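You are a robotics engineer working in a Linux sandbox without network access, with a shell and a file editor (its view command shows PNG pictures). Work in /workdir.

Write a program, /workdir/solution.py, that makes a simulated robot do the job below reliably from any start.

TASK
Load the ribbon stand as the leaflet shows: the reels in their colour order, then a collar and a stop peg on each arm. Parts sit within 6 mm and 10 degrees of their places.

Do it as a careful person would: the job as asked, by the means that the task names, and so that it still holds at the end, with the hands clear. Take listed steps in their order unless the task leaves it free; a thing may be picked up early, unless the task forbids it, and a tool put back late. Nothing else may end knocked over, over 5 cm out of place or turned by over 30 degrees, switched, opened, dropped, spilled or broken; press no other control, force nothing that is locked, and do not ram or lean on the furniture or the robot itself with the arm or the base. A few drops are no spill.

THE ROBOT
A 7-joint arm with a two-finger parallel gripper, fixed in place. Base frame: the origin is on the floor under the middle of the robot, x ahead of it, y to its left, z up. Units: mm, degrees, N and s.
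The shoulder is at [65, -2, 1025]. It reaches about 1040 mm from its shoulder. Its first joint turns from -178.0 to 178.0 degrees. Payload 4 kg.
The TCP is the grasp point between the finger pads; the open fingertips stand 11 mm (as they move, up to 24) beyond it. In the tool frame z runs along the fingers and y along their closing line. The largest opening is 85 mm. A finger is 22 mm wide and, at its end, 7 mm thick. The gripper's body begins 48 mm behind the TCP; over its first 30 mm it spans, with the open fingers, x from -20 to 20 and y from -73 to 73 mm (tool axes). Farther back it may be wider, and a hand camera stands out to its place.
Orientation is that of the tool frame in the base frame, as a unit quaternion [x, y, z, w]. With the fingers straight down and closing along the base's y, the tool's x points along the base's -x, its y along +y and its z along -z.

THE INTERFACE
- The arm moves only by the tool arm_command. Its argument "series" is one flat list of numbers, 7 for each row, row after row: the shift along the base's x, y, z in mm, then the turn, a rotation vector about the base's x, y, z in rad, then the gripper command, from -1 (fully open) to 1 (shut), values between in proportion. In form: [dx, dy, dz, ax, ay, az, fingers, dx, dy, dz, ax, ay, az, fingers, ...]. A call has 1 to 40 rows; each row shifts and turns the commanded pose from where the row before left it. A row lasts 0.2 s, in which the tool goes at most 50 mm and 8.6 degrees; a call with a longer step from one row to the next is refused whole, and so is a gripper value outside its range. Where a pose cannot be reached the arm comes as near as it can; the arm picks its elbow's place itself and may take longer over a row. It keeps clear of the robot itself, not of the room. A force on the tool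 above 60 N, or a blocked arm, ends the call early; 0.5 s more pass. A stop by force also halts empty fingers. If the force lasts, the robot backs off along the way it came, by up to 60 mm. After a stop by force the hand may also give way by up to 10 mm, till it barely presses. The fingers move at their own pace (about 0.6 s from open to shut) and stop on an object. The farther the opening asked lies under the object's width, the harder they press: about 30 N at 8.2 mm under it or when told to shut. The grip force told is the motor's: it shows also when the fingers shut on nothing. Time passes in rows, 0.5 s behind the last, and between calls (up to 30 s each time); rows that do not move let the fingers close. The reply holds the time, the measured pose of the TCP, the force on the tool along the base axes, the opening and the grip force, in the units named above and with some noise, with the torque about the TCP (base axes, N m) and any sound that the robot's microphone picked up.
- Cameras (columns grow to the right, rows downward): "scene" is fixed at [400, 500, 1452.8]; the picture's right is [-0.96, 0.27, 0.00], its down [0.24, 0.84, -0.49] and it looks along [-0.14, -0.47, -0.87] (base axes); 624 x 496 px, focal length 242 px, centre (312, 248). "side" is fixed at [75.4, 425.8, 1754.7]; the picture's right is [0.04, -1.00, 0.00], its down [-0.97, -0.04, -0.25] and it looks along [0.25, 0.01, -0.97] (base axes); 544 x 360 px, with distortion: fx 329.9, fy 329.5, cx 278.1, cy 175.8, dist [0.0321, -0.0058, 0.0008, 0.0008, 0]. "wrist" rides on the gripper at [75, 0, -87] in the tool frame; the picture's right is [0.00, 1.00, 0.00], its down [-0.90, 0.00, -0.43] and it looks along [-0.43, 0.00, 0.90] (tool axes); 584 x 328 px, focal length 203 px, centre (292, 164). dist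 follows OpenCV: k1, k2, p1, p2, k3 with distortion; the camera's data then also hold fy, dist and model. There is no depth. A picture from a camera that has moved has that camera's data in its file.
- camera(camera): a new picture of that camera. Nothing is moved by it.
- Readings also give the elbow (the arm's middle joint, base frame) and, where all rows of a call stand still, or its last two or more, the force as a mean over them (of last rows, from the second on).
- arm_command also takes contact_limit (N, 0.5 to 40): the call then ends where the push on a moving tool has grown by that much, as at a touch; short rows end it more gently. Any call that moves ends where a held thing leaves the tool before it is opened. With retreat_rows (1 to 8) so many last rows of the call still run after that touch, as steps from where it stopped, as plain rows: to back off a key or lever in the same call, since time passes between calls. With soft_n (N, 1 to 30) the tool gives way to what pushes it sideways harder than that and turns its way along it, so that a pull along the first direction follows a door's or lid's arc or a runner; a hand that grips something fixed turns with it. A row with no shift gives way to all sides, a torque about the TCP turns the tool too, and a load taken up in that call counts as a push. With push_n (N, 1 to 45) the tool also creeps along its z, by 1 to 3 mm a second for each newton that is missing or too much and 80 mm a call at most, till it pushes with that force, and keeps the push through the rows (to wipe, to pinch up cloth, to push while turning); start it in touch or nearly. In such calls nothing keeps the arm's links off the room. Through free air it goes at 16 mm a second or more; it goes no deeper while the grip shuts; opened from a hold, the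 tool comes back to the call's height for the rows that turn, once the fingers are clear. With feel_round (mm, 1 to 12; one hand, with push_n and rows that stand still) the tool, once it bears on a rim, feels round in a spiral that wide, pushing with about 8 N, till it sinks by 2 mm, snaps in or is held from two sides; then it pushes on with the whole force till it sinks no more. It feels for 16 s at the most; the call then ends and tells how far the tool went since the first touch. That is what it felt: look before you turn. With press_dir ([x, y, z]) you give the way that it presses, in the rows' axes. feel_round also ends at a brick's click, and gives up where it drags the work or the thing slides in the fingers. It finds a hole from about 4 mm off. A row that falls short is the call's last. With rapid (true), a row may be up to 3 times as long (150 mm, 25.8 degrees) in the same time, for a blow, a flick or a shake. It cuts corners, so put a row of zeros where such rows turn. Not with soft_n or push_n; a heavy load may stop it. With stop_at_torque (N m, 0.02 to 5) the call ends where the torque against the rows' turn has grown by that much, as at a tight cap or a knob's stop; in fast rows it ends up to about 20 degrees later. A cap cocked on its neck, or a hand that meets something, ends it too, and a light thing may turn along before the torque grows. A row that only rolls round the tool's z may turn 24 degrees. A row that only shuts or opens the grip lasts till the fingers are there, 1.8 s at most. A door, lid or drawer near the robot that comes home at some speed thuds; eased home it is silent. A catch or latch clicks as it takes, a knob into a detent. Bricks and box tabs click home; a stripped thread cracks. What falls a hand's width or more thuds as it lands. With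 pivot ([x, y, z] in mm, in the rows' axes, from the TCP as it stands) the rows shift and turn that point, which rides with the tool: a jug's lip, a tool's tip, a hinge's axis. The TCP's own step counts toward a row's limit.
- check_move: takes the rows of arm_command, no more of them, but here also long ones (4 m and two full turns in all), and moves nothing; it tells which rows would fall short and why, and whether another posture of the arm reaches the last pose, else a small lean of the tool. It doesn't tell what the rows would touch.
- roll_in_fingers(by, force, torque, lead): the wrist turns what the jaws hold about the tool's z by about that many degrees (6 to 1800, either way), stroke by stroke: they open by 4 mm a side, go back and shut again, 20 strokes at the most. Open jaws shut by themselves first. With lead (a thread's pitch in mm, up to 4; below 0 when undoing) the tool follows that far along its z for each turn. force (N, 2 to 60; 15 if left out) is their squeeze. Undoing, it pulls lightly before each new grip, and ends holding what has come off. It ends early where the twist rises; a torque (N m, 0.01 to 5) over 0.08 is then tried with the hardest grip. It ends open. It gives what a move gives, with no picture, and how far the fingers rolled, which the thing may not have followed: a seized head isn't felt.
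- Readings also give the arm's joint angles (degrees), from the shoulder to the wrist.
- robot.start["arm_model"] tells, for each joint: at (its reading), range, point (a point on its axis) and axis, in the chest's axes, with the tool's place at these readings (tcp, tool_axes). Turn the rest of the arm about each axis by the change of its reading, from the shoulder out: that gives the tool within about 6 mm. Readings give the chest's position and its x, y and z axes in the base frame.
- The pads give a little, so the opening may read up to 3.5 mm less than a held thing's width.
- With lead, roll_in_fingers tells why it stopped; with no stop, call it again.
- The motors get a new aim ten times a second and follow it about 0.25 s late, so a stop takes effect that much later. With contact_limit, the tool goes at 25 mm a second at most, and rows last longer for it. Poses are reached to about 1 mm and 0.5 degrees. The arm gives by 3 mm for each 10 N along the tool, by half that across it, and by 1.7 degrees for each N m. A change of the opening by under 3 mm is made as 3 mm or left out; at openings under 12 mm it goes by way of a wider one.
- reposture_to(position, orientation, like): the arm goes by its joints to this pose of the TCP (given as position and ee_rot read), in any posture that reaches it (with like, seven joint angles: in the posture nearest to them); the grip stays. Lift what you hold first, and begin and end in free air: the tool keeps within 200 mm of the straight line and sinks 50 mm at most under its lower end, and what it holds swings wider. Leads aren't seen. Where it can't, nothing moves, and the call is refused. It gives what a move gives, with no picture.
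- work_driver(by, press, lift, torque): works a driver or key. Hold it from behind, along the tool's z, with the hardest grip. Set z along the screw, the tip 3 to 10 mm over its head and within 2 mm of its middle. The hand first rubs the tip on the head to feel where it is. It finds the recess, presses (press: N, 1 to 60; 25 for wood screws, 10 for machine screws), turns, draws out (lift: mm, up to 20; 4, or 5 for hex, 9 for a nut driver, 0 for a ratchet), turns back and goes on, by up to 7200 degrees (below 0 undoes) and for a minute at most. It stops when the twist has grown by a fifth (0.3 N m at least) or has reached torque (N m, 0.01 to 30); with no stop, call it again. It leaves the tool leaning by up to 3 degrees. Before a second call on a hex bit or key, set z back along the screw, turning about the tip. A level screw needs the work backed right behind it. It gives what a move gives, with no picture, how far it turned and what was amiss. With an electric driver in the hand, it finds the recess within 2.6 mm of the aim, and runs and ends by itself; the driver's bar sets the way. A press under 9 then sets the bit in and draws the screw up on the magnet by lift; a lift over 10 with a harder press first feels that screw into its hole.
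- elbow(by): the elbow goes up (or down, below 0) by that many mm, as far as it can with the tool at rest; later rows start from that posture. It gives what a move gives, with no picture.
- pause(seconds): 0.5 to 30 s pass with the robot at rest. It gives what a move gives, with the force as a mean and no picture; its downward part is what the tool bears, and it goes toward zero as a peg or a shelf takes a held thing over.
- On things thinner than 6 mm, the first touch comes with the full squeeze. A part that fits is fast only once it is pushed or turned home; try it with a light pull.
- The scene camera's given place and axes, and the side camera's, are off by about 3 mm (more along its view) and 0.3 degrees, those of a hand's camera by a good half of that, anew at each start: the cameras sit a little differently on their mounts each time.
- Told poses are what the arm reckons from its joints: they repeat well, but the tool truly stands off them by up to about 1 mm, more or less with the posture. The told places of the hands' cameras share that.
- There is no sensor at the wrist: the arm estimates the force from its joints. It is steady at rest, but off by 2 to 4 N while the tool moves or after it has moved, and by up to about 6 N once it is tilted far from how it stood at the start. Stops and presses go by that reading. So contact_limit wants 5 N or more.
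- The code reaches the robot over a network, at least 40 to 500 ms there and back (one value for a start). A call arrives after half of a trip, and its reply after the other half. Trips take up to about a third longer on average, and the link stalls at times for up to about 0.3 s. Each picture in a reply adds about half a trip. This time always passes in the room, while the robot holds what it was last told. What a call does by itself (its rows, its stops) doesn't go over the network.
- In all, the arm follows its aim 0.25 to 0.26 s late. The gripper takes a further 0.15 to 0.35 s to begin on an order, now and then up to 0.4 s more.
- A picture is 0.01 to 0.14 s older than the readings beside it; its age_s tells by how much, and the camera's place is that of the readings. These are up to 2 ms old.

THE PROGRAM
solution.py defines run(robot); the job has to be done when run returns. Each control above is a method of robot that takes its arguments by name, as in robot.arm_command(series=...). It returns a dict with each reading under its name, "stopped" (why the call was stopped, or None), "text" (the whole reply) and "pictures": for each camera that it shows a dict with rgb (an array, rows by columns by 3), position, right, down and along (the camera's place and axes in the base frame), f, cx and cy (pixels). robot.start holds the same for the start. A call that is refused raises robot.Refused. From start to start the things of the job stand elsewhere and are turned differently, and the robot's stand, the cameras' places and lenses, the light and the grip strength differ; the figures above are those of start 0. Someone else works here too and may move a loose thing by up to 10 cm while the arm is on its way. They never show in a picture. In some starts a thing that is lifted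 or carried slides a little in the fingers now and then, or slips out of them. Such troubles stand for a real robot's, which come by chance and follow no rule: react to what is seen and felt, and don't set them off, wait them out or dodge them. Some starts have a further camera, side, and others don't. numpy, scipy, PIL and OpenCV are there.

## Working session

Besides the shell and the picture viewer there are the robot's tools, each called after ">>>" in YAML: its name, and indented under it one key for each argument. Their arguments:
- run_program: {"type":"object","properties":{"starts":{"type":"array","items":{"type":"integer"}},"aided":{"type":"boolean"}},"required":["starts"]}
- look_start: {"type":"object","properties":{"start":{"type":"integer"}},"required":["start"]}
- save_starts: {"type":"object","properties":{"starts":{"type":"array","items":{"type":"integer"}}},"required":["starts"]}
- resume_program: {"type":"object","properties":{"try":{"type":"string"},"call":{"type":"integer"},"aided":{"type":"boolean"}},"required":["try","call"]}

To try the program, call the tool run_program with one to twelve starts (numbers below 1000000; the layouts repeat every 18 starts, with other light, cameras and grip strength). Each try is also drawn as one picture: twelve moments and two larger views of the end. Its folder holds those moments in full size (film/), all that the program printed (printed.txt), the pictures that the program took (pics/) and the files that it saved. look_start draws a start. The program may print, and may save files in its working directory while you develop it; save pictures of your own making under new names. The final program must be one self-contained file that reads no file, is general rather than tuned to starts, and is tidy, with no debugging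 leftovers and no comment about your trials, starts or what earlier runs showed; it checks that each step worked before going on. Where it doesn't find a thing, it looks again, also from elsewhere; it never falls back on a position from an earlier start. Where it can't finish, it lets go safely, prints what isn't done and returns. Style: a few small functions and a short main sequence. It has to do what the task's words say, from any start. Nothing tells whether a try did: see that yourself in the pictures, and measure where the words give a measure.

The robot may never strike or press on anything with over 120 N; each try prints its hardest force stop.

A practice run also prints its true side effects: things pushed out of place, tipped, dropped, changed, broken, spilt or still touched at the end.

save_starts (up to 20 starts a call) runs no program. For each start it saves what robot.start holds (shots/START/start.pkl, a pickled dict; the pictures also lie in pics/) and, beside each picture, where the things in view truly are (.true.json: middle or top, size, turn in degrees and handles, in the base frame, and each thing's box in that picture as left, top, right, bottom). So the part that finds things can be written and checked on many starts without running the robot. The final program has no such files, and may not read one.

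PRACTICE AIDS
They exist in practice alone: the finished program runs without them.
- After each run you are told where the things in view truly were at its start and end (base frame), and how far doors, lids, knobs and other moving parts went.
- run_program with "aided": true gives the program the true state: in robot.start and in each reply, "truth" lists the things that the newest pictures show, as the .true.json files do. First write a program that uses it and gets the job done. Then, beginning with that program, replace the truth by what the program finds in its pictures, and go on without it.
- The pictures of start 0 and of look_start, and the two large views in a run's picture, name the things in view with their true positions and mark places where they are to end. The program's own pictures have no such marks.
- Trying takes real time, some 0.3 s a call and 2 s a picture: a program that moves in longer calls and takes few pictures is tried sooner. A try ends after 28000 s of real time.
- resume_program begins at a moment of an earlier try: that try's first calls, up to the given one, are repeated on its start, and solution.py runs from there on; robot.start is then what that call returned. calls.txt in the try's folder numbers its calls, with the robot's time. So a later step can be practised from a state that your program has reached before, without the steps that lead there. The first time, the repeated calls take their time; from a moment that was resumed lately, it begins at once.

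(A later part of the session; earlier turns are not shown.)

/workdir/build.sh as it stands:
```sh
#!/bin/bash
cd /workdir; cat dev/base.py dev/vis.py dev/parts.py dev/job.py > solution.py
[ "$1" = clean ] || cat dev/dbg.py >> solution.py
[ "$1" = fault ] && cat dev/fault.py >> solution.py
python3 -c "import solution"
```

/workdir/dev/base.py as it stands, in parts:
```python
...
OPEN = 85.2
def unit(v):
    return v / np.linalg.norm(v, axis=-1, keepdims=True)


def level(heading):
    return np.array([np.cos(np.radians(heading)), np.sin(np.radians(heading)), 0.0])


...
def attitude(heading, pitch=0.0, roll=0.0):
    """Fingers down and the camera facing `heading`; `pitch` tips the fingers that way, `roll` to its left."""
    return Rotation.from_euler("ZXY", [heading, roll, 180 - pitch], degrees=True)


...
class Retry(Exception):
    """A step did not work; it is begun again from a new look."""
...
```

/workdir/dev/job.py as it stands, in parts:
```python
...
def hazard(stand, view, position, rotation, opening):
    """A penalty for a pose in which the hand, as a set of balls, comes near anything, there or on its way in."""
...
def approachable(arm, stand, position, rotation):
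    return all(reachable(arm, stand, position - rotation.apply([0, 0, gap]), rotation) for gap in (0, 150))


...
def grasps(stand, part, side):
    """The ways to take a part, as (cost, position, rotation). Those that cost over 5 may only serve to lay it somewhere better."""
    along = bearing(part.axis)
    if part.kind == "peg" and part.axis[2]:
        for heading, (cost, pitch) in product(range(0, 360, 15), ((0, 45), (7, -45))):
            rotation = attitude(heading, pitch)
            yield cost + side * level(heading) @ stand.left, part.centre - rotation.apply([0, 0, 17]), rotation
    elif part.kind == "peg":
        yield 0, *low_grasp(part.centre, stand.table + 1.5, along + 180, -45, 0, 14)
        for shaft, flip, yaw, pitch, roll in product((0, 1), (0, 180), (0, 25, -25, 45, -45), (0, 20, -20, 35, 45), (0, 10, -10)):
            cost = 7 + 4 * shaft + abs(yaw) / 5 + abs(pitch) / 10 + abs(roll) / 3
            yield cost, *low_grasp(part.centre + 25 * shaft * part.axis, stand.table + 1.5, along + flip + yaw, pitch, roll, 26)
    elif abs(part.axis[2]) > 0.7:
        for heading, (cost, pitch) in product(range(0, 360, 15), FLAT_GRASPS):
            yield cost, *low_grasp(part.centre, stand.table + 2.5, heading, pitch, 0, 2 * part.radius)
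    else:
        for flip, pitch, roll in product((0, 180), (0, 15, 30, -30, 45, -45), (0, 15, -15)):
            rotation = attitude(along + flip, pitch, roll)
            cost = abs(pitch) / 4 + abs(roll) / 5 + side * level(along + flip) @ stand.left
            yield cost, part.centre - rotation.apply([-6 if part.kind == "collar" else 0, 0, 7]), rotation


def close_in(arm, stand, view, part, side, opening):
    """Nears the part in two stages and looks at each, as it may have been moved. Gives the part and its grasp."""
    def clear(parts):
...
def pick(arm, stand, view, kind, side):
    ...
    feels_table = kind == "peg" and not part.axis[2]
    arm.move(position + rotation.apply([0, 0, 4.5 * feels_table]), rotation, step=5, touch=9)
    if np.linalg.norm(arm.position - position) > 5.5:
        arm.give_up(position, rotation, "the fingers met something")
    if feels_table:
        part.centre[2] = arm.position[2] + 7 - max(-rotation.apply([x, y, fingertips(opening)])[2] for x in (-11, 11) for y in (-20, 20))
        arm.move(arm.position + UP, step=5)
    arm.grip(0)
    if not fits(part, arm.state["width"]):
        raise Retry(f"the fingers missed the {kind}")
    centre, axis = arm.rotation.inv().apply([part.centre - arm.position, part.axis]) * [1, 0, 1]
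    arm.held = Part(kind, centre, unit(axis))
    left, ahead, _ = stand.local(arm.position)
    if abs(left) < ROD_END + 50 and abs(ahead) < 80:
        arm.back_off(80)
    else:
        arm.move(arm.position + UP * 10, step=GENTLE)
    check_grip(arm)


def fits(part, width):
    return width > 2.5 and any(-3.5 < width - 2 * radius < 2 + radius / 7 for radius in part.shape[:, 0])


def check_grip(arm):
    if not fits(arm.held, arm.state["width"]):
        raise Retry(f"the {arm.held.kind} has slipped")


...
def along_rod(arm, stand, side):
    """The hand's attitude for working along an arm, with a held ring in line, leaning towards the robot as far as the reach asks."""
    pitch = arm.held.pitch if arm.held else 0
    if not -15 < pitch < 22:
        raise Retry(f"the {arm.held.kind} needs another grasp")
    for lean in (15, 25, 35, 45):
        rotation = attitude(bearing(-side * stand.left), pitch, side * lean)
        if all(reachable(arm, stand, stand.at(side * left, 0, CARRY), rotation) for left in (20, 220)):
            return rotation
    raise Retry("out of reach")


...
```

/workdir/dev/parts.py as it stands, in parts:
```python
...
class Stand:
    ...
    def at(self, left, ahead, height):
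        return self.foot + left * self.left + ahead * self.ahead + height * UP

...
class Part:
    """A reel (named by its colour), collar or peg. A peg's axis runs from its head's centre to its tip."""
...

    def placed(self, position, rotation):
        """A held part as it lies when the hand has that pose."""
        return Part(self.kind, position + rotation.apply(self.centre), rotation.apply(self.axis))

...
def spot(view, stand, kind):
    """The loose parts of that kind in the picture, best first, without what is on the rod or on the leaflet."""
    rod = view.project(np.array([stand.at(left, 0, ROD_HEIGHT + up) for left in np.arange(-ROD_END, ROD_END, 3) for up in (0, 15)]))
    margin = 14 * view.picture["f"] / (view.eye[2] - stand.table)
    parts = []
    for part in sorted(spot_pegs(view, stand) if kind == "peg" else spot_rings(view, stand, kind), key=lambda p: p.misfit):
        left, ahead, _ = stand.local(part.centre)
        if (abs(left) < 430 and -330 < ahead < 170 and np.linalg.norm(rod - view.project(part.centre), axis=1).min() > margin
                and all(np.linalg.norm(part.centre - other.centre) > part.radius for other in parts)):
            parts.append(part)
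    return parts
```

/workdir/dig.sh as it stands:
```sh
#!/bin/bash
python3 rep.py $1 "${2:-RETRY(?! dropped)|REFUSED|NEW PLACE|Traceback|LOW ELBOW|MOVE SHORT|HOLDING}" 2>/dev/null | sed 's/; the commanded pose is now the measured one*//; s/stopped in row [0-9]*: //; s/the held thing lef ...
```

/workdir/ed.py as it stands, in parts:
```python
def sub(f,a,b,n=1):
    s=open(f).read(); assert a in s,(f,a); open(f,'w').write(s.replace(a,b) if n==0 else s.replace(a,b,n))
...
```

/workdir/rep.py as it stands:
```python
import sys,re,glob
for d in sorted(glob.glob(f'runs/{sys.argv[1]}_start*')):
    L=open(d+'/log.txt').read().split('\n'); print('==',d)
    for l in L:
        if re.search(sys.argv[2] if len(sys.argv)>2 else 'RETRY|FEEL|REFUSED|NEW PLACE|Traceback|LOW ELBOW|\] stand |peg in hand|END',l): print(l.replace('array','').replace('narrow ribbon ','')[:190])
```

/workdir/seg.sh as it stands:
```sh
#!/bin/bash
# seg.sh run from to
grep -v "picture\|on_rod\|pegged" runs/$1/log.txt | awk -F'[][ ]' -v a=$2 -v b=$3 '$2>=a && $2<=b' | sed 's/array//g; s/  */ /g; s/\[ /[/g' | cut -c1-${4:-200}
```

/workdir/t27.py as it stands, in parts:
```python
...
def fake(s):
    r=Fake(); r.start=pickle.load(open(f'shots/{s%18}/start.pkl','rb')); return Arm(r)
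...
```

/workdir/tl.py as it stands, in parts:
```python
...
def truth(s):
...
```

```bash
cd /workdir && ./dig.sh 024 'RETRY(?! the peg needs)|REFUSED|Traceback|LOW ELBOW|MOVE SHORT|HOLDING|NO GLIDE|NEW PLACE (reel|wooden|collar)' 130 | awk '!/out of reach/ || n++<3'; ./seg.sh 024_start70 35 110 220
```

```text
== runs/024_start60
== runs/024_start61
== runs/024_start62
[81 144s] NO GLIDE to [193.9 -95. 62. ]
[139 258s] NO GLIDE to [193.5 -95. 62. ]
[194 363s] NO GLIDE to [194.2 -95. 62. ]
[246 461s] NO GLIDE to [194.5 -95. 62. ]
== runs/024_start63
[276 522s] RETRY the fingers missed the peg at [136.1 -44.7 25.7] w 0.0
[427 831s] RETRY out of reach at [285.4 -110.9 133.6] w 50.3
== runs/024_start64
[446 805s] RETRY SLIP at [145.1 -110.2 180.6] w 0.0
== runs/024_start65
[144 252s] RETRY SLIP at [194.8 -1.5 117. ] w 31.6
[152 267s] RETRY out of reach at [-169.9 -231.1 359.8] w 85.2
[167 294s] RETRY the yellow needs another grasp at [200.1 -25.9 79.7] w 58.0
== runs/024_start66
[309 555s] RETRY the fingers missed the peg at [-225.5 -72.2 23.8] w 0.0
== runs/024_start67
[68 102s] RETRY the force on the tool passed its limit at 60 N (the readings are from af at [-24.6 -9.6 147.5] w 75.7
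== runs/024_start68
== runs/024_start69
[114 183s] RETRY the pink has slipped at [-192.6 -1.1 110.7] w 40.6
[116 190s] MOVE SHORT [5.4 0.7 8.2] [29.5, 54.0, -2.2, 67.0, 1.9, 58.2, -76.9]
[117 191s] MOVE SHORT [-4.8 -5.4 8. ] [30.7, 58.6, -1.6, 56.8, 1.8, 66.7, -77.5]
== runs/024_start70
[63 101s] RETRY SLIP at [-155.8 -2. 116.2] w 2.8
[76 131s] RETRY out of reach at [-169.7 -231.6 360. ] w 85.2
[119 217s] RETRY no blue in sight at [0.2 -251.1 359.4] w 85.2
[163 300s] RETRY no blue in sight at [0.3 -251.5 359.3] w 85.2
== runs/024_start71
[331 573s] RETRY the fingers missed the peg at [-263.4 -42.2 24. ] w 0.0
[36 58s] adjust 14 [[473.8, 556.25, 847.28], [640.42, 389.06, 847.22]] rms 0.16
[39 61s] adjust 15 [[473.61, 556.06, 847.68], [640.35, 389.13, 847.74]] rms 0.17
[42 65s] adjust 16 [[473.58, 556.01, 847.78], [640.36, 389.12, 847.89]] rms 0.17
[42 65s] stand [473.58, 556.01, 847.78] [640.36, 389.12, 847.89] table 731.04 mount [-0.55, -1.94, 0.11, 0.04, -0.04, 0.04]
[43 67s] OVERLOOK 0
[45 72s] rings [] 8
[46 74s] spot blue eye 470 [-211.5 -164.7 31. ] ax 135/0 m0.34 err [0.4 0.3 -1. ]
[49 80s] spot blue eye 276 [-211.2 -164.8 31. ] ax 134/0 m0.19 err [0.7 0.2 -1. ]
[51 82s] spot blue eye 194 [-211.6 -164.4 31. ] ax 135/0 m0.38 err [0.3 0.7 -1. ]
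[52 83s] close_in (([-211.6, -164.4, 38. ]), ([134.7, 0. , 180. ]))
[54 87s] guarded: short by [0.5 0.3 -0.9]
[56 90s] picked blue [0.6 0. 7.2] [-1. 0. 0.] w 57.6
[56 90s] carry to [-193.5 -1.9 116.9] z [0.2 25.9 -96.6] x [-100. 0. -0.2]
[61 99s] in hand blue [0.2 0. 6.6] pitch 1.3 was [0.6 0. 7.2] true (([1.1, 0.1, 7.2]), 90) w 57.6
[63 101s] arm_command STOP stopped in row 1: the held thing left the tool [1.9, -0.8, 0.5] w 2.8
[63 101s] RETRY stopped in row 1: the held thing left the tool; the commanded pose is now the measured one at [-155.8 -2. 116.2] w 2.8
[63 101s] SET DOWN
[63 101s] carry to [-180. -65. 65.6] z [2.3 -0. -100. ] x [-100. 0. -2.3]
[68 111s] arm_command STOP stopped in row 13: touch [1.1, 1.1, 0.6] w 0.0
[68 115s] guarded: short by [-0.2 -0.5 6.8]
[69 115s] arm_command STOP stopped in row 3: touch [1.0, 1.1, 0.8] w 0.0
[69 116s] guarded: short by [0. 0. 50.]
[69 116s] release at [-180.7 -65.4 23.1] [1.0, 1.1, 0.8]
[72 120s] OVERLOOK 1
[75 128s] NEW PLACE narrow ribbon reel [-144.6 71.8 28. ] -127.0 90
[75 128s] rings [('blue', -146, 71, 31), ('pink', 226, -163, 13), ('collar', 286, -163, 7)] 8
[76 131s] spot blue eye 470 [-146.3 70.9 31. ] ax 145/0 m0.73 err [-1.6 -0.9 3. ]
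[76 131s] RETRY out of reach at [-169.7 -231.6 360. ] w 85.2
[76 131s] release at [-169.7 -231.6 360. ] [1.0, 0.3, 0.3]
[78 133s] OVERLOOK 2
[80 137s] rings [('blue', -157, 80, 13), ('collar', -288, -164, 7), ('collar', 94, -191, 22), ('collar', 406, 128, 22), ('collar', 361, 80, 22)] 12
[81 139s] spot blue eye 470 [-157.2 79.7 13. ] ax 0/1 m1.39 err [-12.5 7.9 -15. ]
[84 149s] spot blue eye 219 [-146. 71.1 31. ] ax 143/0 m0.40 err [-1.3 -0.7 3. ]
[84 149s] RETRY out of reach at [-224.3 -34.8 108.4] w 85.2
[84 149s] release at [-224.3 -34.8 108.4] [-0.1, -0.4, -0.7]
[86 152s] OVERLOOK 3
[89 160s] rings [('blue', -143, 71, 31), ('collar', 378, 126, 22)] 9
[90 162s] spot blue eye 470 [-143.5 70.7 31. ] ax 141/0 m0.38 err [1.2 -1.1 3. ]
[90 162s] RETRY out of reach at [-0.3 -151.3 359.8] w 85.2
[90 162s] release at [-0.3 -151.3 359.8] [2.3, 1.8, -0.3]
[92 164s] OVERLOOK 4
[94 167s] rings [('blue', -146, 72, 31), ('pink', 232, -166, 13), ('collar', 290, -167, 7)] 8
[95 170s] spot blue eye 470 [-145.7 71.8 31. ] ax 143/0 m0.48 err [-1. 0. 3.]
[95 170s] RETRY out of reach at [-280. -131.3 359.6] w 85.2
[95 170s] release at [-280. -131.3 359.6] [1.9, -0.2, 1.3]
[97 173s] OVERLOOK 5
[99 177s] rings [('yellow', -173, -168, 13), ('blue', -164, 80, 13), ('collar', -295, -168, 7), ('collar', 427, 120, 22)] 8
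[100 180s] spot blue eye 470 [-163.8 79.7 13. ] ax 0/1 m0.75 err [-19.2 7.9 -15. ]
[103 189s] spot blue eye 244 [-145.3 71.9 31. ] ax 143/0 m0.40 err [-0.7 0.1 3. ]
[103 189s] RETRY out of reach at [-243.2 1.5 129.6] w 85.2
[103 189s] release at [-243.2 1.5 129.6] [-0.8, 0.0, -0.8]
[105 192s] OVERLOOK 6
[108 197s] rings [('green', 107, -152, 31), ('blue', -144, 74, 31), ('pink', 211, -155, 31), ('collar', 290, -170, 7)] 8
[109 201s] spot blue eye 471 [-144.1 73.9 31. ] ax 144/0 m0.43 err [0.5 2.1 3. ]
[109 201s] RETRY out of reach at [-200.1 -11.3 359.7] w 85.2
[109 201s] release at [-200.1 -11.3 359.7] [1.0, -1.0, -1.3]
```

```bash
cd /workdir && cat t27.py | head -40; cat mc.py | head -40; cat tl.py; for r in runs/01[4-9]_* runs/02*; do grep -H -A14 "held thing left the tool;\|has slipped" $r/log.txt 2>/dev/null | grep "RETRY.*\(left the tool\|slipped\)\|NEW PLACE \(narrow\|wooden\)" | sed 's/runs.//; s/.log.txt//; s/stopped in row [0-9]*: the held thing left the tool; the commanded pose is now the measured one/SLIP/; s/  */ /g' | cut -c1-130; done | grep -B1 "NEW PLACE" | grep -v "^--" | head -90
```

```text
from tl import *
exec(open('dev/job.py').read())
import sys
class Fake: pass
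def fake(s):
    r=Fake(); r.start=pickle.load(open(f'shots/{s%18}/start.pkl','rb')); return Arm(r)
def why(arm,p,R):
    w=p-R.apply([0,0,310])-arm.shoulder; a=arm.posture(p,R)
    return '%.0f/%.0f:%s'%(np.linalg.norm(w),bearing(w),'X' if a is None else a[[0,5,6]].round().astype(int).tolist())
if __name__=='__main__':
  for run,n,side in (('018_start10',295,-1),('018_start8',345,1),('018_start6',302,-1)):
    st,N,view=load(run); v=view(n); arm=fake(int(run.split('t')[-1]))
    p=spot(v,st,'peg'); p=min(p[:2],key=lambda p:-side*st.local(p.centre)[0]); print(run,st.local(p.centre),bearing(p.axis))
    c,P,R=next(grasps(st,p,side)); print(' hazard',hazard(st,v,P,R,26),[why(arm,q,R) for g in (0,150) for q in (P-R.apply([0,0,g]),raised(st,P-R.apply([0,0,g])))])
import sys,cv2,numpy as np,os
# mc.py out cols scale x0,y0,x1,y1 files...
out=sys.argv[1]; cols=int(sys.argv[2]); k=float(sys.argv[3]); b=list(map(int,sys.argv[4].split(',')))
ims=[]
for f in sys.argv[5:]:
    im=cv2.resize(cv2.imread(f)[b[1]:b[3],b[0]:b[2]],None,fx=k,fy=k,interpolation=cv2.INTER_CUBIC)
    cv2.putText(im,f.split('/')[-3][-6:]+' '+os.path.basename(f)[:3],(5,16),0,0.5,(0,255,255),1); ims.append(im)
while len(ims)%cols: ims.append(np.zeros_like(ims[0]))
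cv2.imwrite(out,np.vstack([np.hstack(ims[i:i+cols]) for i in range(0,len(ims),cols)]))
import geo,glob,json,time,pickle,ih,sys
exec(open('dev/base.py').read()+open('dev/vis.py').read()+open('dev/parts.py').read())
np.set_printoptions(precision=2,suppress=True,linewidth=170)
def load(run):
    S=pickle.load(open(f'runs/{run}/stand.pkl','rb')); View.white=S['white']; View.mount=S['mount']
    P,_,_=ih.pics(run); L={l[0]:l for l in pickle.load(open(f'runs/{run}/looks.pkl','rb'))}
    def view(n):
        v=View(geo.load(P[n]),L[n][1],Rotation.from_quat(L[n][2])); v.file=P[n]; v.width=L[n][3]; v.truth=L[n][4]; return v
    return Stand(np.array([S['holes'][1],S['holes'][-1]])),sorted(L),view
def told(v):
    R=Rotation.from_matrix(np.transpose([v.picture[k] for k in ('right','down','along')]))*LENS_AXES.inv()
    return v.picture['position']-R.apply(LENS),R
ORDER=['red','yellow','green','blue','pink','purple']
def told_view(f):
    c=geo.load(f); R=Rotation.from_matrix(np.transpose([c[k] for k in ('right','down','along')]))*LENS_AXES.inv()
    return View(c,c['position']-R.apply(LENS),R)
def truth(s):
    T={}
    for cam in ('wrist','side','scene'):
        try: things=json.load(open(f'shots/{s%18}/pics/000_{cam}.true.json'))['things']
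        except FileNotFoundError: continue
        for t in things: T[tuple(t['centre'])]=t
    T=list(T.values()); u=level(135); out=[]
    R=sorted([t for t in T if 'reel' in t['name']],key=lambda t:-np.dot(t['centre'],u))
    for t,k in zip(R,['pink','red','green','purple','yellow','blue']): out.append(Part(k,np.array(t['centre']),u))
    for t in T:
        if 'collar' in t['name']: out.append(Part('collar',np.array(t['centre']),u))
        if 'peg' in t['name']: d=level(t['yaw']+90); out.append(Part('peg',np.array(t['centre'])-13*d,d))
    c=np.mean([t['centre'] for t in R],0)+166*level(45); c[2]=846.8
    return out,Stand(np.array([c+118*u,c-118*u]))
def compare(v,T,st,kinds):
    o=[]
    for k in kinds:
        for p in spot(v,st,k):
            t=min([t for t in T if t.kind==k],key=lambda t:np.linalg.norm(t.centre-p.centre)); e=np.linalg.norm((t.centre-p.centre)[:2])
            a=np.degrees(np.arccos(np.clip(t.axis@p.axis if k=='peg' else abs(t.axis@p.axis),-1,1)))
            o.append((f'{k[:3]} {e:.0f} {a:.0f}d' if e<20 else f'FALSE {k} {st.local(p.centre)[:2].round()}')+f' m{p.misfit:.1f}')
    return ' | '.join(o)
014_start4:[154 260s] RETRY SLIP at [ -99.3 -109.9 117.8] w 1.7
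014_start4-[160 272s] NEW PLACE narrow ribbon reel [ -41.2 -109.5 13. ] -46.0 0
017_start4:[109 176s] RETRY SLIP at [-194.5 -3.6 117.4] w 0.0
017_start4-[115 187s] NEW PLACE narrow ribbon reel [-324.5 253.3 29.3] 18.0 90
019_start31:[106 198s] RETRY stopped in row 11: the held thing left the tool; the commanded pose is now the measured on at [-194. 
019_start31-[112 210s] NEW PLACE narrow ribbon reel [-208.1 -65.8 28.4] 70.0 90
019_start32:[156 254s] RETRY SLIP at [-194.6 -110.2 116.2] w 13.3
019_start32-[166 275s] NEW PLACE narrow ribbon reel [-172. -93.6 28. ] -135.0 90
022_start50:[62 98s] RETRY stopped in row 11: the held thing left the tool; the commanded pose is now the measured on at [-192.3 -
022_start50-[74 125s] NEW PLACE narrow ribbon reel [-192.7 50. 27.9] 46.0 90
022_start52:[108 179s] RETRY SLIP at [ 194.4 -109.5 118.4] w 19.9
022_start52-[121 207s] NEW PLACE narrow ribbon reel [ 197.4 -109.3 27.5] -135.0 90
022_start52:[233 403s] RETRY SLIP at [-259.9 -153.1 118.9] w 28.3
022_start52-[245 428s] NEW PLACE wooden collar [1377.2 376. -711.5] -57.0 90
022_start54:[136 229s] RETRY stopped in row 13: the held thing left the tool; the commanded pose is now the measured on at [193. -
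022_start54-[148 252s] NEW PLACE narrow ribbon reel [120.6 16.7 12.4] 121.0 180
022_start54:[242 416s] RETRY SLIP at [ 195.1 -107.8 117.8] w 17.3
022_start54-[254 437s] NEW PLACE narrow ribbon reel [133.2 -85.1 12.4] 152.0 180
022_start56:[100 216s] RETRY SLIP at [-221.5 -35.8 118.1] w 25.2
022_start56-[112 239s] NEW PLACE narrow ribbon reel [-219.6 -50.6 28. ] 44.0 90
022_start56:[325 812s] RETRY SLIP at [-156.8 -2.2 117.8] w 39.2
022_start56-[338 840s] NEW PLACE narrow ribbon reel [-155.8 25.1 28. ] -138.0 90
022_start59:[59 84s] RETRY SLIP at [-211.7 -164.2 117.6] w 42.0
022_start59-[71 108s] NEW PLACE narrow ribbon reel [ -211.1 -1052.8 -701.6] -135.0 90
023_start50:[197 345s] RETRY stopped in row 10: the held thing left the tool; the commanded pose is now the measured on at [193.9 
023_start50-[209 365s] NEW PLACE narrow ribbon reel [178.5 -60.8 27.9] -135.0 90
023_start52:[137 231s] RETRY the yellow has slipped at [194.3 -1.2 117.1] w 50.9
023_start52-[149 250s] NEW PLACE narrow ribbon reel [184.7 -65.8 27.7] 136.0 90
023_start56:[115 204s] RETRY the pink has slipped at [-192.9 -1.1 117. ] w 50.0
023_start56-[127 228s] NEW PLACE narrow ribbon reel [-160.9 -63.9 28.5] 130.0 90
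024_start65:[144 252s] RETRY SLIP at [194.8 -1.5 117. ] w 31.6
024_start65-[151 264s] NEW PLACE narrow ribbon reel [155.5 17.9 12.3] 154.0 180
024_start69:[114 183s] RETRY the pink has slipped at [-192.6 -1.1 110.7] w 40.6
024_start69-[126 206s] NEW PLACE narrow ribbon reel [-171.4 -68.2 28.2] -135.0 90
024_start70:[63 101s] RETRY SLIP at [-155.8 -2. 116.2] w 2.8
024_start70-[75 128s] NEW PLACE narrow ribbon reel [-144.6 71.8 28. ] -127.0 90
```

```bash
cd /workdir && ./seg.sh 024_start67 43 90 240
```

```text
[43 60s] OVERLOOK 0
[45 65s] rings [] 8
[46 67s] spot blue eye 467 [-211.9 -164.8 31. ] ax 135/0 m0.62 err [-0.6 0.3 -1.1]
[49 72s] spot blue eye 273 [-210.5 -165. 31. ] ax 135/0 m0.39 err [0.9 0.1 -1.1]
[51 74s] spot blue eye 192 [-210.5 -164.7 31. ] ax 135/0 m0.37 err [0.9 0.4 -1.1]
[52 75s] close_in (([-210.5, -164.7, 38. ]), ([134.9, 0. , 180. ]))
[54 79s] guarded: short by [-0.3 0.1 1. ]
[56 82s] picked blue [-0.2 -0. 7.9] [-1. 0. -0.] w 57.7
[56 82s] carry to [-194.2 -2. 117.6] z [-0.6 25.9 -96.6] x [-100. -0.1 0.5]
[61 90s] in hand blue [-0.3 -0. 6.6] pitch 1.0 was [-0.2 -0. 7.9] true (([0.2, 0.7, 6.7]), 90) w 57.7
[66 100s] guarded: short by [-2.8 0.1 0.5]
[66 100s] release at [-28.2 -1.6 116.9] [2.5, -0.6, 0.6]
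[68 101s] arm_command STOP stopped in row 3: the force on the tool passed its limit at 60 N (the readings are from after the st [-0.1, 0.7, 0.1] w 75.7
[68 102s] RETRY stopped in row 3: the force on the tool passed its limit at 60 N (the readings are from af at [-24.6 -9.6 147.5] w 75.7
[68 102s] release at [-24.6 -9.6 147.5] [-0.1, 0.7, 0.1]
[70 105s] OVERLOOK 1
[73 112s] rings [('pink', 226, -163, 13), ('collar', 286, -163, 7)] 7
[73 112s] OVERLOOK 3
[75 116s] rings [] 8
[76 118s] OVERLOOK 0
[78 119s] rings [] 8
[79 121s] spot red eye 467 [153.3 -164.9 31. ] ax 135/0 m0.59 err [-0.2 -0.1 -1.1]
[82 126s] spot red eye 273 [153.1 -164.9 31. ] ax 135/0 m0.69 err [-0.4 -0.1 -1.1]
[84 127s] spot red eye 192 [152.8 -165. 31. ] ax 135/0 m0.67 err [-0.7 -0.3 -1.1]
[85 129s] close_in (([152.8, -165. , 38. ]), ([-44.7, 0. , -180. ]))
[87 133s] guarded: short by [0. 0.2 -0.2]
[89 136s] picked red [0. -0. 6.5] [1. 0. 0.] w 57.7
[89 136s] carry to [193.9 -1.7 116.3] z [0.1 25.9 -96.6] x [100. -0. 0.1]
```

```bash
cd /workdir && ls runs/024_start67 | head; sed -n 60,72p runs/024_start67/calls.txt | cut -c1-400; grep -h "^\[68 " runs/024_start67/log.txt; grep -l "passed its limit\|blocked" runs/*/log.txt; grep -h "passed its limit\|blocked" runs/01[4-9]*/log.txt runs/02*/log.txt | grep RETRY | cut -c1-200
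```

```text
calls.txt
film
film.png
log.txt
looks.pkl
pics
printed.txt
solution.py
stand.pkl
60 90.0 s arm_command
61 90.1 s camera
62 91.4 s arm_command
63 92.4 s arm_command
64 93.2 s arm_command
65 94.0 s arm_command
66 100.0 s arm_command
67 101.2 s arm_command
68 102.4 s arm_command
69 103.5 s arm_command
70 104.7 s arm_command
71 105.5 s arm_command
72 112.2 s reposture_to
[68 101s]     arm_command STOP stopped in row 3: the force on the tool passed its limit at 60 N (the readings are from after the st  [-0.1, 0.7, 0.1] w 75.7
[68 102s] RETRY stopped in row 3: the force on the tool passed its limit at 60 N (the readings are from af at [-24.6  -9.6 147.5] w 75.7
[68 102s]   release at [-24.6  -9.6 147.5] [-0.1, 0.7, 0.1]
runs/024_start67/log.txt
[68 102s] RETRY stopped in row 3: the force on the tool passed its limit at 60 N (the readings are from af at [-24.6  -9.6 147.5] w 75.7
```

View /workdir/runs/024_start67/film.png

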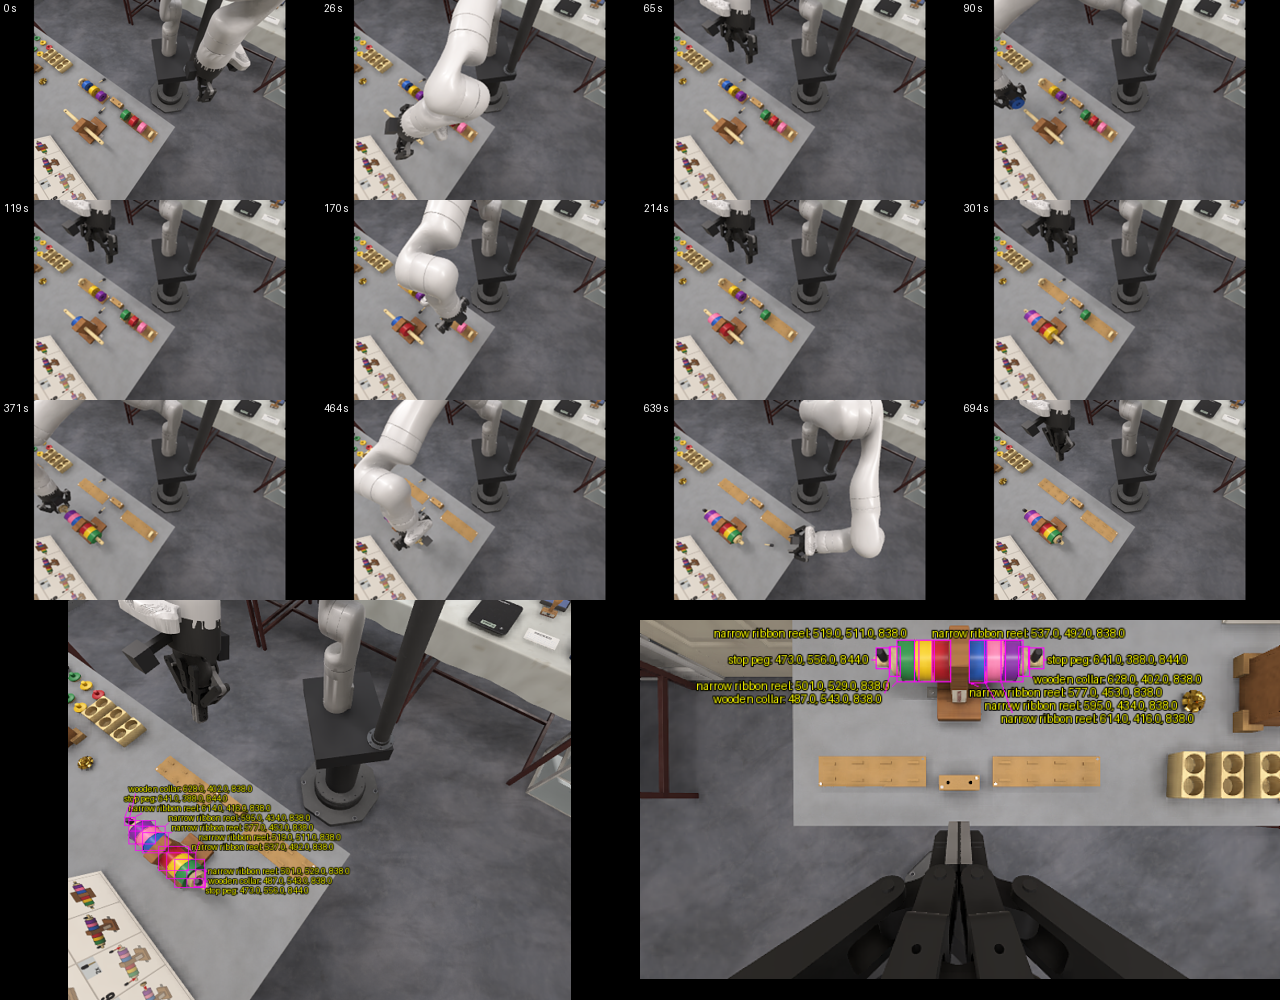

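```bash
cd /workdir && cat > t41.py <<'E'
import re,glob,numpy as np
zs=[]
for f in sorted(glob.glob('runs/01[6-9]*/log.txt')+glob.glob('runs/02[2-9]*/log.txt')):
    for l in open(f):
        m=re.search(r'in hand (\w+) \[(.*?)\] pitch (\S+) was \[(.*?)\].* w (\S+)',l)
        if m and m.group(1)!='[':
            c=np.array(m.group(2).split(),float); w=np.array(m.group(4).split(),float)
            zs.append((np.linalg.norm(c-w),c[2]-w[2],c[0]-w[0],float(m.group(3)),m.group(1),float(m.group(5)),f[5:16]))
print(len(zs))
for z in sorted(zs,reverse=True)[:30]: print('%.1f dz %.1f dx %.1f pitch %.0f %s w %.1f %s'%z)
E
python3 t41.py; grep -h "RETRY.*\(left the tool\|slipped\|another grasp\)" runs/01[6-9]*/log.txt runs/02[2-9]*/log.txt | grep -v peg | sed 's/stopped in row [0-9]*: the held thing left the tool.*at \[/SLIP at [/; s/  */ /g' | cut -c1-100; ls -d runs/01[6-9]* runs/02[2-9]* | wc -l
```

```text
452
32.8 dz -32.8 dx -0.8 pitch 1 collar w 40.7 023_start48
29.1 dz -26.1 dx 12.8 pitch -23 blue w 58.0 023_start59
19.5 dz -19.5 dx 1.2 pitch 2 collar w 38.8 024_start65
12.2 dz 12.2 dx -0.7 pitch -0 pink w 57.6 019_start35
10.7 dz -10.5 dx 1.9 pitch -0 collar w 39.2 017_start1/
10.3 dz 10.3 dx -0.2 pitch 1 purple w 57.6 019_start35
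9.9 dz 9.9 dx -0.8 pitch 1 yellow w 57.6 022_start52
8.0 dz -8.0 dx 0.0 pitch 2 pink w 57.2 022_start54
7.8 dz -7.8 dx 0.0 pitch -0 green w 57.1 023_start52
7.5 dz 6.9 dx -3.0 pitch -1 pink w 57.9 024_start69
7.1 dz -7.1 dx 0.2 pitch 1 collar w 39.1 019_start27
6.9 dz -6.9 dx 0.4 pitch 0 yellow w 57.4 019_start31
6.9 dz -6.9 dx 0.0 pitch -2 green w 57.1 018_start8/
6.7 dz -6.7 dx -0.2 pitch 0 pink w 57.3 018_start12
6.6 dz -6.5 dx -1.0 pitch 2 purple w 57.1 023_start48
6.5 dz -6.5 dx 0.5 pitch 0 red w 57.3 018_start6/
6.5 dz 6.2 dx -2.0 pitch 18 blue w 58.0 022_start56
6.3 dz -6.2 dx 0.8 pitch 1 collar w 39.2 022_start54
6.2 dz -6.2 dx -0.4 pitch 1 collar w 39.4 018_start12
5.7 dz -5.5 dx -1.4 pitch 4 yellow w 57.1 024_start60
5.4 dz -5.4 dx 0.0 pitch 2 red w 57.1 024_start60
5.0 dz 4.9 dx 0.8 pitch 1 yellow w 57.6 023_start56
5.0 dz -4.7 dx 1.6 pitch 0 collar w 39.2 022_start50
4.8 dz 3.8 dx -3.0 pitch 18 pink w 58.0 023_start56
4.8 dz 4.7 dx -1.0 pitch 1 yellow w 57.6 019_start35
4.7 dz 4.7 dx 0.3 pitch 1 red w 57.5 018_start7/
4.6 dz -4.6 dx -0.6 pitch -0 red w 57.2 024_start65
4.3 dz -4.2 dx 1.1 pitch -1 collar w 39.3 024_start67
4.2 dz 3.5 dx -2.3 pitch 1 blue w 58.7 022_start56
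4.2 dz 2.8 dx -3.1 pitch 1 blue w 57.6 022_start56
[335 542s] RETRY the held thing left the tool; the commanded pose is now the measured one at [ 56. -
[401 655s] RETRY SLIP at [ 213.6 -125. 66.3] w 0.0
[425 702s] RETRY the held thing left the tool; the commanded pose is now the measured one at [144.1 
[278 442s] RETRY SLIP at [-67.2 -86.8 55.4] w 0.0
[109 176s] RETRY SLIP at [-194.5 -3.6 117.4] w 0.0
[342 659s] RETRY SLIP at [ 191.6 -110.8 117. ] w 0.0
[297 539s] RETRY the held thing left the tool; the commanded pose is now the measured one at [-171.2
[381 702s] RETRY SLIP at [123.3 -79.5 102.8] w 0.0
[329 703s] RETRY the held thing left the tool; the commanded pose is now the measured one at [-189.2
[459 991s] RETRY the held thing left the tool; the commanded pose is now the measured one at [ 174.5
[106 198s] RETRY SLIP at [-194. -14.3 118.8] w 0.0
[156 254s] RETRY SLIP at [-194.6 -110.2 116.2] w 13.3
[364 689s] RETRY SLIP at [ 222.3 -132. 75.9] w 0.0
[305 543s] RETRY SLIP at [-190.3 -109.7 214.9] w 0.0
[316 694s] RETRY SLIP at [-130.8 -72.3 181. ] w 0.0
[62 98s] RETRY SLIP at [-192.3 -23.5 116.5] w 27.5
[108 179s] RETRY SLIP at [ 194.4 -109.5 118.4] w 19.9
[233 403s] RETRY SLIP at [-259.9 -153.1 118.9] w 28.3
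[136 229s] RETRY SLIP at [193. -2.1 117.3] w 31.7
[163 277s] RETRY the yellow needs another grasp at [174.3 -15.5 79.9] w 57.6
[242 416s] RETRY SLIP at [ 195.1 -107.8 117.8] w 17.3
[271 466s] RETRY the green needs another grasp at [133.6 -87. 118.4] w 58.7
[100 216s] RETRY SLIP at [-221.5 -35.8 118.1] w 25.2
[325 812s] RETRY SLIP at [-156.8 -2.2 117.8] w 39.2
[354 868s] RETRY the blue needs another grasp at [-204.1 5. 102.9] w 58.3
[617 1574s] RETRY the blue needs another grasp at [-225.9 -60.5 107. ] w 58.0
[59 84s] RETRY SLIP at [-211.7 -164.2 117.6] w 42.0
[197 345s] RETRY SLIP at [193.9 -13.4 63. ] w 47.2
[445 804s] RETRY SLIP at [206. -94.4 166.8] w 0.0
[137 231s] RETRY the yellow has slipped at [194.3 -1.2 117.1] w 50.9
[115 204s] RETRY the pink has slipped at [-192.9 -1.1 117. ] w 50.0
[64 92s] RETRY the blue needs another grasp at [-194. -1.1 117.9] w 58.0
[448 778s] RETRY SLIP at [ 123.7 -109.9 181.9] w 0.0
[446 805s] RETRY SLIP at [ 145.1 -110.2 180.6] w 0.0
[144 252s] RETRY SLIP at [194.8 -1.5 117. ] w 31.6
[167 294s] RETRY the yellow needs another grasp at [200.1 -25.9 79.7] w 58.0
[114 183s] RETRY the pink has slipped at [-192.6 -1.1 110.7] w 40.6
[63 101s] RETRY SLIP at [-155.8 -2. 116.2] w 2.8
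49
```

```bash
cd /workdir && cp -r dev dev_024 && cat ed.py && cat > e1.py <<'E'
from ed import *
J='dev/job.py'
sub(J,'''            yield cost, part.centre - rotation.apply([-6 if part.kind == "collar" else 0, 0, 7]), rotation
''','''            yield cost, part.centre - rotation.apply([-6 if part.kind == "collar" else 0, 0, 7]), rotation
        for across, pitch in product((90, -90), (0, 20, -20, 35, -35, -50)):
            rotation = attitude(along + across, pitch)
            yield 14 + abs(pitch) / 10, part.centre - rotation.apply([0, 0, 10]), rotation
''')
sub(J,'''    if not fits(part, arm.state["width"]):
        raise Retry(f"the fingers missed the {kind}")
    centre, axis = arm.rotation.inv().apply([part.centre - arm.position, part.axis]) * [1, 0, 1]
    arm.held = Part(kind, centre, unit(axis))
''','''    held = part.gripped(arm.position, arm.rotation)
    if not held.fits(arm.state["width"]):
        raise Retry(f"the fingers missed the {kind}")
    arm.held = held
''')
sub(J,'''def fits(part, width):
    return width > 2.5 and any(-3.5 < width - 2 * radius < 2 + radius / 7 for radius in part.shape[:, 0])


''','')
sub(J,'''    if not fits(arm.held, arm.state["width"]):''','''    if not arm.held.fits(arm.state["width"]):''')
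sub('dev/parts.py','''    def placed(self''','''    def gripped(self, position, rotation):
        """The part in the frame of a hand that has shut on it, by its round side or by its faces."""
        centre, axis = rotation.inv().apply([self.centre - position, self.axis])
        return Part(self.kind, centre * [1, 0, 1], unit(axis * ([0, 1, 0] if abs(axis[1]) > 0.9 else [1, 0, 1])))

    def fits(self, width):
        """For a held part, whether the fingers' opening agrees with it."""
        spans = [self.half] if self.axis[1] else self.shape[:, 0]
        return width > 2.5 and any(-3.5 < width - 2 * span < 2 + span / 7 for span in spans)

    def placed(self''')
sub(J,'''    if not -15 < pitch < 22:''','''    if arm.held and (arm.held.axis[1] or not -15 < pitch < 22):''')
sub('dev/parts.py','''-330 < ahead < 170 and''','''-330 < ahead < (170 if kind == "peg" else 330) and''')
E
python3 e1.py && ./build.sh
cat > t42.py <<'E'
from t27 import *
import sys
class Blank:
    rings=[]; hsv=[None]*3
    def sample(s,im,p): return np.zeros(p.shape[:-1])
rng=np.random.default_rng(0)
for s in (10,12,7,6,3):
    T,st=truth(s); arm=fake(s); print('layout',s,np.linalg.norm((st.foot-arm.shoulder)[:2]).round())
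    for ahead in (250,180,120,70,40,0):
        row=[]
        for left in (-320,-220,-170,-145,-100,100,145,170,220,320):
            p=Part('blue',st.at(left,ahead,31),level(135+rng.uniform(-20,20)))
            G=list(grasps(st,p,-1))
            r=sorted(((c+hazard(st,Blank(),P,R,OPEN),c,P,R) for c,P,R in G),key=lambda x:x[0])
            b=next(((t,c) for t,c,P,R in r if t<300 and approachable(arm,st,P,R)),None)
            row.append('   -- ' if b is None else '%4.0f%s '%(b[0],'f' if b[1]>=14 else 'r'))
        print('%4d'%ahead,''.join(row))
E
time python3 t42.py
```

```text
def sub(f,a,b,n=1):
    s=open(f).read(); assert a in s,(f,a); open(f,'w').write(s.replace(a,b) if n==0 else s.replace(a,b,n))
def between(f,a,b,new):
    s=open(f).read(); i=s.index(a); j=s.index(b,i) if b else len(s); open(f,'w').write(s[:i]+new+s[j:])
layout 10 741.0
 250    --    --    --    --    --    --    --    --    --    -- 
 180    --    --   86f    --    --    --    --    --    --    -- 
 120    --   56f   79f  259f    --    --    --    --  117f    -- 
  70   28f   34f    --    --    --    --    --    --   99f   28f 
  40   18f   22f    --    --    --    --    --    --   18f   18f 
   0    8r    2r   18f   10r   44r  163f  147f  276f   18f   10r 
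layout 12 687.0
 250    --    --    --    --    --    --    --    --    --    -- 
 180    --   87f    --   88f   81f   82f   82f   88f    --   81f 
 120   55f   50f  106f  231f    --    --    --  254f   56f   54f 
  70   32f   32f  224f    --    --  184f    --   34r   32f   30f 
  40   18f   14r   76r    --    --    --   89r   21r   16r   16f 
   0    8r    2r    6r   10r  183f  294r   11r    8r    4r    6r 
layout 7 690.0
 250    --    --    --    --    --  120f    --  120f    --    -- 
 180    --   81f   85f    --   84f   82f   85f   82f   87f   83f 
 120   51f   51f   74f    --    --    --  174f  220f   51f   55f 
  70   33f   38f  229f    --    --    --   37r  253f   32f   32f 
  40   18f   18f  136r  295f    --    --   62r   20r   16r   16f 
   0    8r    2r    6r   10r  157f   44f   11r    5r    4r    2r 
layout 6 538.0
 250  121f  119f  121f  117f  118f  120f  117f  121f  116f  116f 
 180   84f   80f   80f   84r   84r   84r   84r   84r   84r   81f 
 120   52f   54r   51f   55r   56r   56r   55r   56r   49f   53f 
  70   29f   25f   32r   34r  101f   92r   38r   33r   30r   29f 
  40   14r   14r   18r   21r  159r   84f   25r   20r   14f   14f 
   0   -1r   -1r    3r    7r   39r   46f   11r    5r    1r   -1r 
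layout 3 637.0
 250    --  123f  120f    --  120f    --    --    --    --    -- 
 180   82f   83f   88f   84f   81f   82f   86f   86f   83f    -- 
 120   55f   53f   56f   56f   59f   59f   54f   72f   51f   58f 
  70   28f   29r   32r   34r    --  205f   38r   45r   30r   32f 
  40   14r   14r   18r   22r    --   96f   66r   19r   16r   16f 
   0    2r   -1r    3r   10r   44r   46f   35r    5r    4r    2r 
real	0m6.716s
user	0m6.864s
sys	0m0.041s
```

```bash
cd /workdir && diff -r dev_024 dev; sed -i 's/for across, pitch in product((90, -90), (0, 20, -20, 35, -35, -50)):/for across, yaw, pitch in product((90, -90), (0, 25, -25), (0, 20, -20, 35, -35, -50)):/; s/rotation = attitude(along + across, pitch)/rotation = attitude(along + across + yaw, pitch)/; s|yield 14 + abs(pitch) / 10, part.centre|yield 14 + abs(yaw) / 3 + abs(pitch) / 10, part.centre|' dev/job.py && sed -i 's/if abs(axis\[1\]) > 0.9 else/if abs(axis[1]) > 0.8 else/' dev/parts.py && ./build.sh && python3 t42.py
```

```text
diff -r dev_024/job.py dev/job.py
121a122,124
>         for across, pitch in product((90, -90), (0, 20, -20, 35, -35, -50)):
>             rotation = attitude(along + across, pitch)
>             yield 14 + abs(pitch) / 10, part.centre - rotation.apply([0, 0, 10]), rotation
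171c174,175
<     if not fits(part, arm.state["width"]):
---
>     held = part.gripped(arm.position, arm.rotation)
>     if not held.fits(arm.state["width"]):
173,174c177
<     centre, axis = arm.rotation.inv().apply([part.centre - arm.position, part.axis]) * [1, 0, 1]
<     arm.held = Part(kind, centre, unit(axis))
---
>     arm.held = held
183,186d185
< def fits(part, width):
<     return width > 2.5 and any(-3.5 < width - 2 * radius < 2 + radius / 7 for radius in part.shape[:, 0])
< 
< 
188c187
<     if not fits(arm.held, arm.state["width"]):
---
>     if not arm.held.fits(arm.state["width"]):
236c235
<     if not -15 < pitch < 22:
---
>     if arm.held and (arm.held.axis[1] or not -15 < pitch < 22):
diff -r dev_024/parts.py dev/parts.py
39a40,49
>     def gripped(self, position, rotation):
>         """The part in the frame of a hand that has shut on it, by its round side or by its faces."""
>         centre, axis = rotation.inv().apply([self.centre - position, self.axis])
>         return Part(self.kind, centre * [1, 0, 1], unit(axis * ([0, 1, 0] if abs(axis[1]) > 0.9 else [1, 0, 1])))
> 
>     def fits(self, width):
>         """For a held part, whether the fingers' opening agrees with it."""
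>         spans = [self.half] if self.axis[1] else self.shape[:, 0]
>         return width > 2.5 and any(-3.5 < width - 2 * span < 2 + span / 7 for span in spans)
> 
158c168
<         if (abs(left) < 430 and -330 < ahead < 170 and np.linalg.norm(rod - view.project(part.centre), axis=1).min() > margin
---
>         if (abs(left) < 430 and -330 < ahead < (170 if kind == "peg" else 330) and np.linalg.norm(rod - view.project(part.centre), axis=1).min() > margin
layout 10 741.0
 250    --    --    --    --    --    --    --    --    --    -- 
 180    --   91f   86f    --    --    --    --    --    --    -- 
 120   61f   56f   71f  173f    --    --    --    --  117f    -- 
  70   28f   34f    --   97f    --    --  203f  182f   37f   28f 
  40   18f   22f   34f    --    --    --  125f   47f   18f   18f 
   0    8r    2r   18f   10r   44r  121f   27f   27f   18f   10r 
layout 12 687.0
 250    --    --    --    --    --    --    --    --    --    -- 
 180    --   87f   98f   88f   81f   82f   82f   88f   92f   81f 
 120   55f   50f   68f  100f    --    --  199f   85f   56f   54f 
  70   32f   32f  224f   71f    --  184f   72f   34r   32f   30f 
  40   18f   14r   33f   91f    --    --   89r   21r   16r   16f 
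   0    8r    2r    6r   10r  119f  130f   11r    8r    4r    6r 
layout 7 690.0
 250    --    --    --    --    --  120f  128f  120f    --    -- 
 180    --   81f   85f    --   84f   82f   85f   82f   87f   83f 
 120   51f   51f   74f  242f    --    --   74f   84f   51f   55f 
  70   33f   38f  212f  121f    --    --   37r   48f   32f   32f 
  40   18f   18f   39f   81f    --    --   62r   20r   16r   16f 
   0    8r    2r    6r   10r  123f   44f   11r    5r    4r    2r 
layout 6 538.0
 250  121f  119f  121f  117f  118f  120f  117f  121f  116f  116f 
 180   84f   80f   80f   84r   84r   84r   84r   84r   84r   81f 
 120   52f   54r   51f   55r   56r   56r   55r   56r   49f   53f 
  70   29f   25f   32r   34r  101f   92r   38r   33r   30r   29f 
  40   14r   14r   18r   21r  159r   84f   25r   20r   14f   14f 
   0   -1r   -1r    3r    7r   39r   46f   11r    5r    1r   -1r 
layout 3 637.0
 250  138f  123f  120f  133f  120f  132f  131f  127f    --    -- 
 180   82f   83f   88f   84f   81f   82f   86f   86f   83f   94f 
 120   55f   53f   56f   56f   59f   59f   54f   64f   51f   58f 
  70   28f   29r   32r   34r    --  205f   38r   45r   30r   32f 
  40   14r   14r   18r   22r    --   96f   66r   19r   16r   16f 
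   0    2r   -1r    3r   10r   44r   46f   26f    5r    4r    2r 
```

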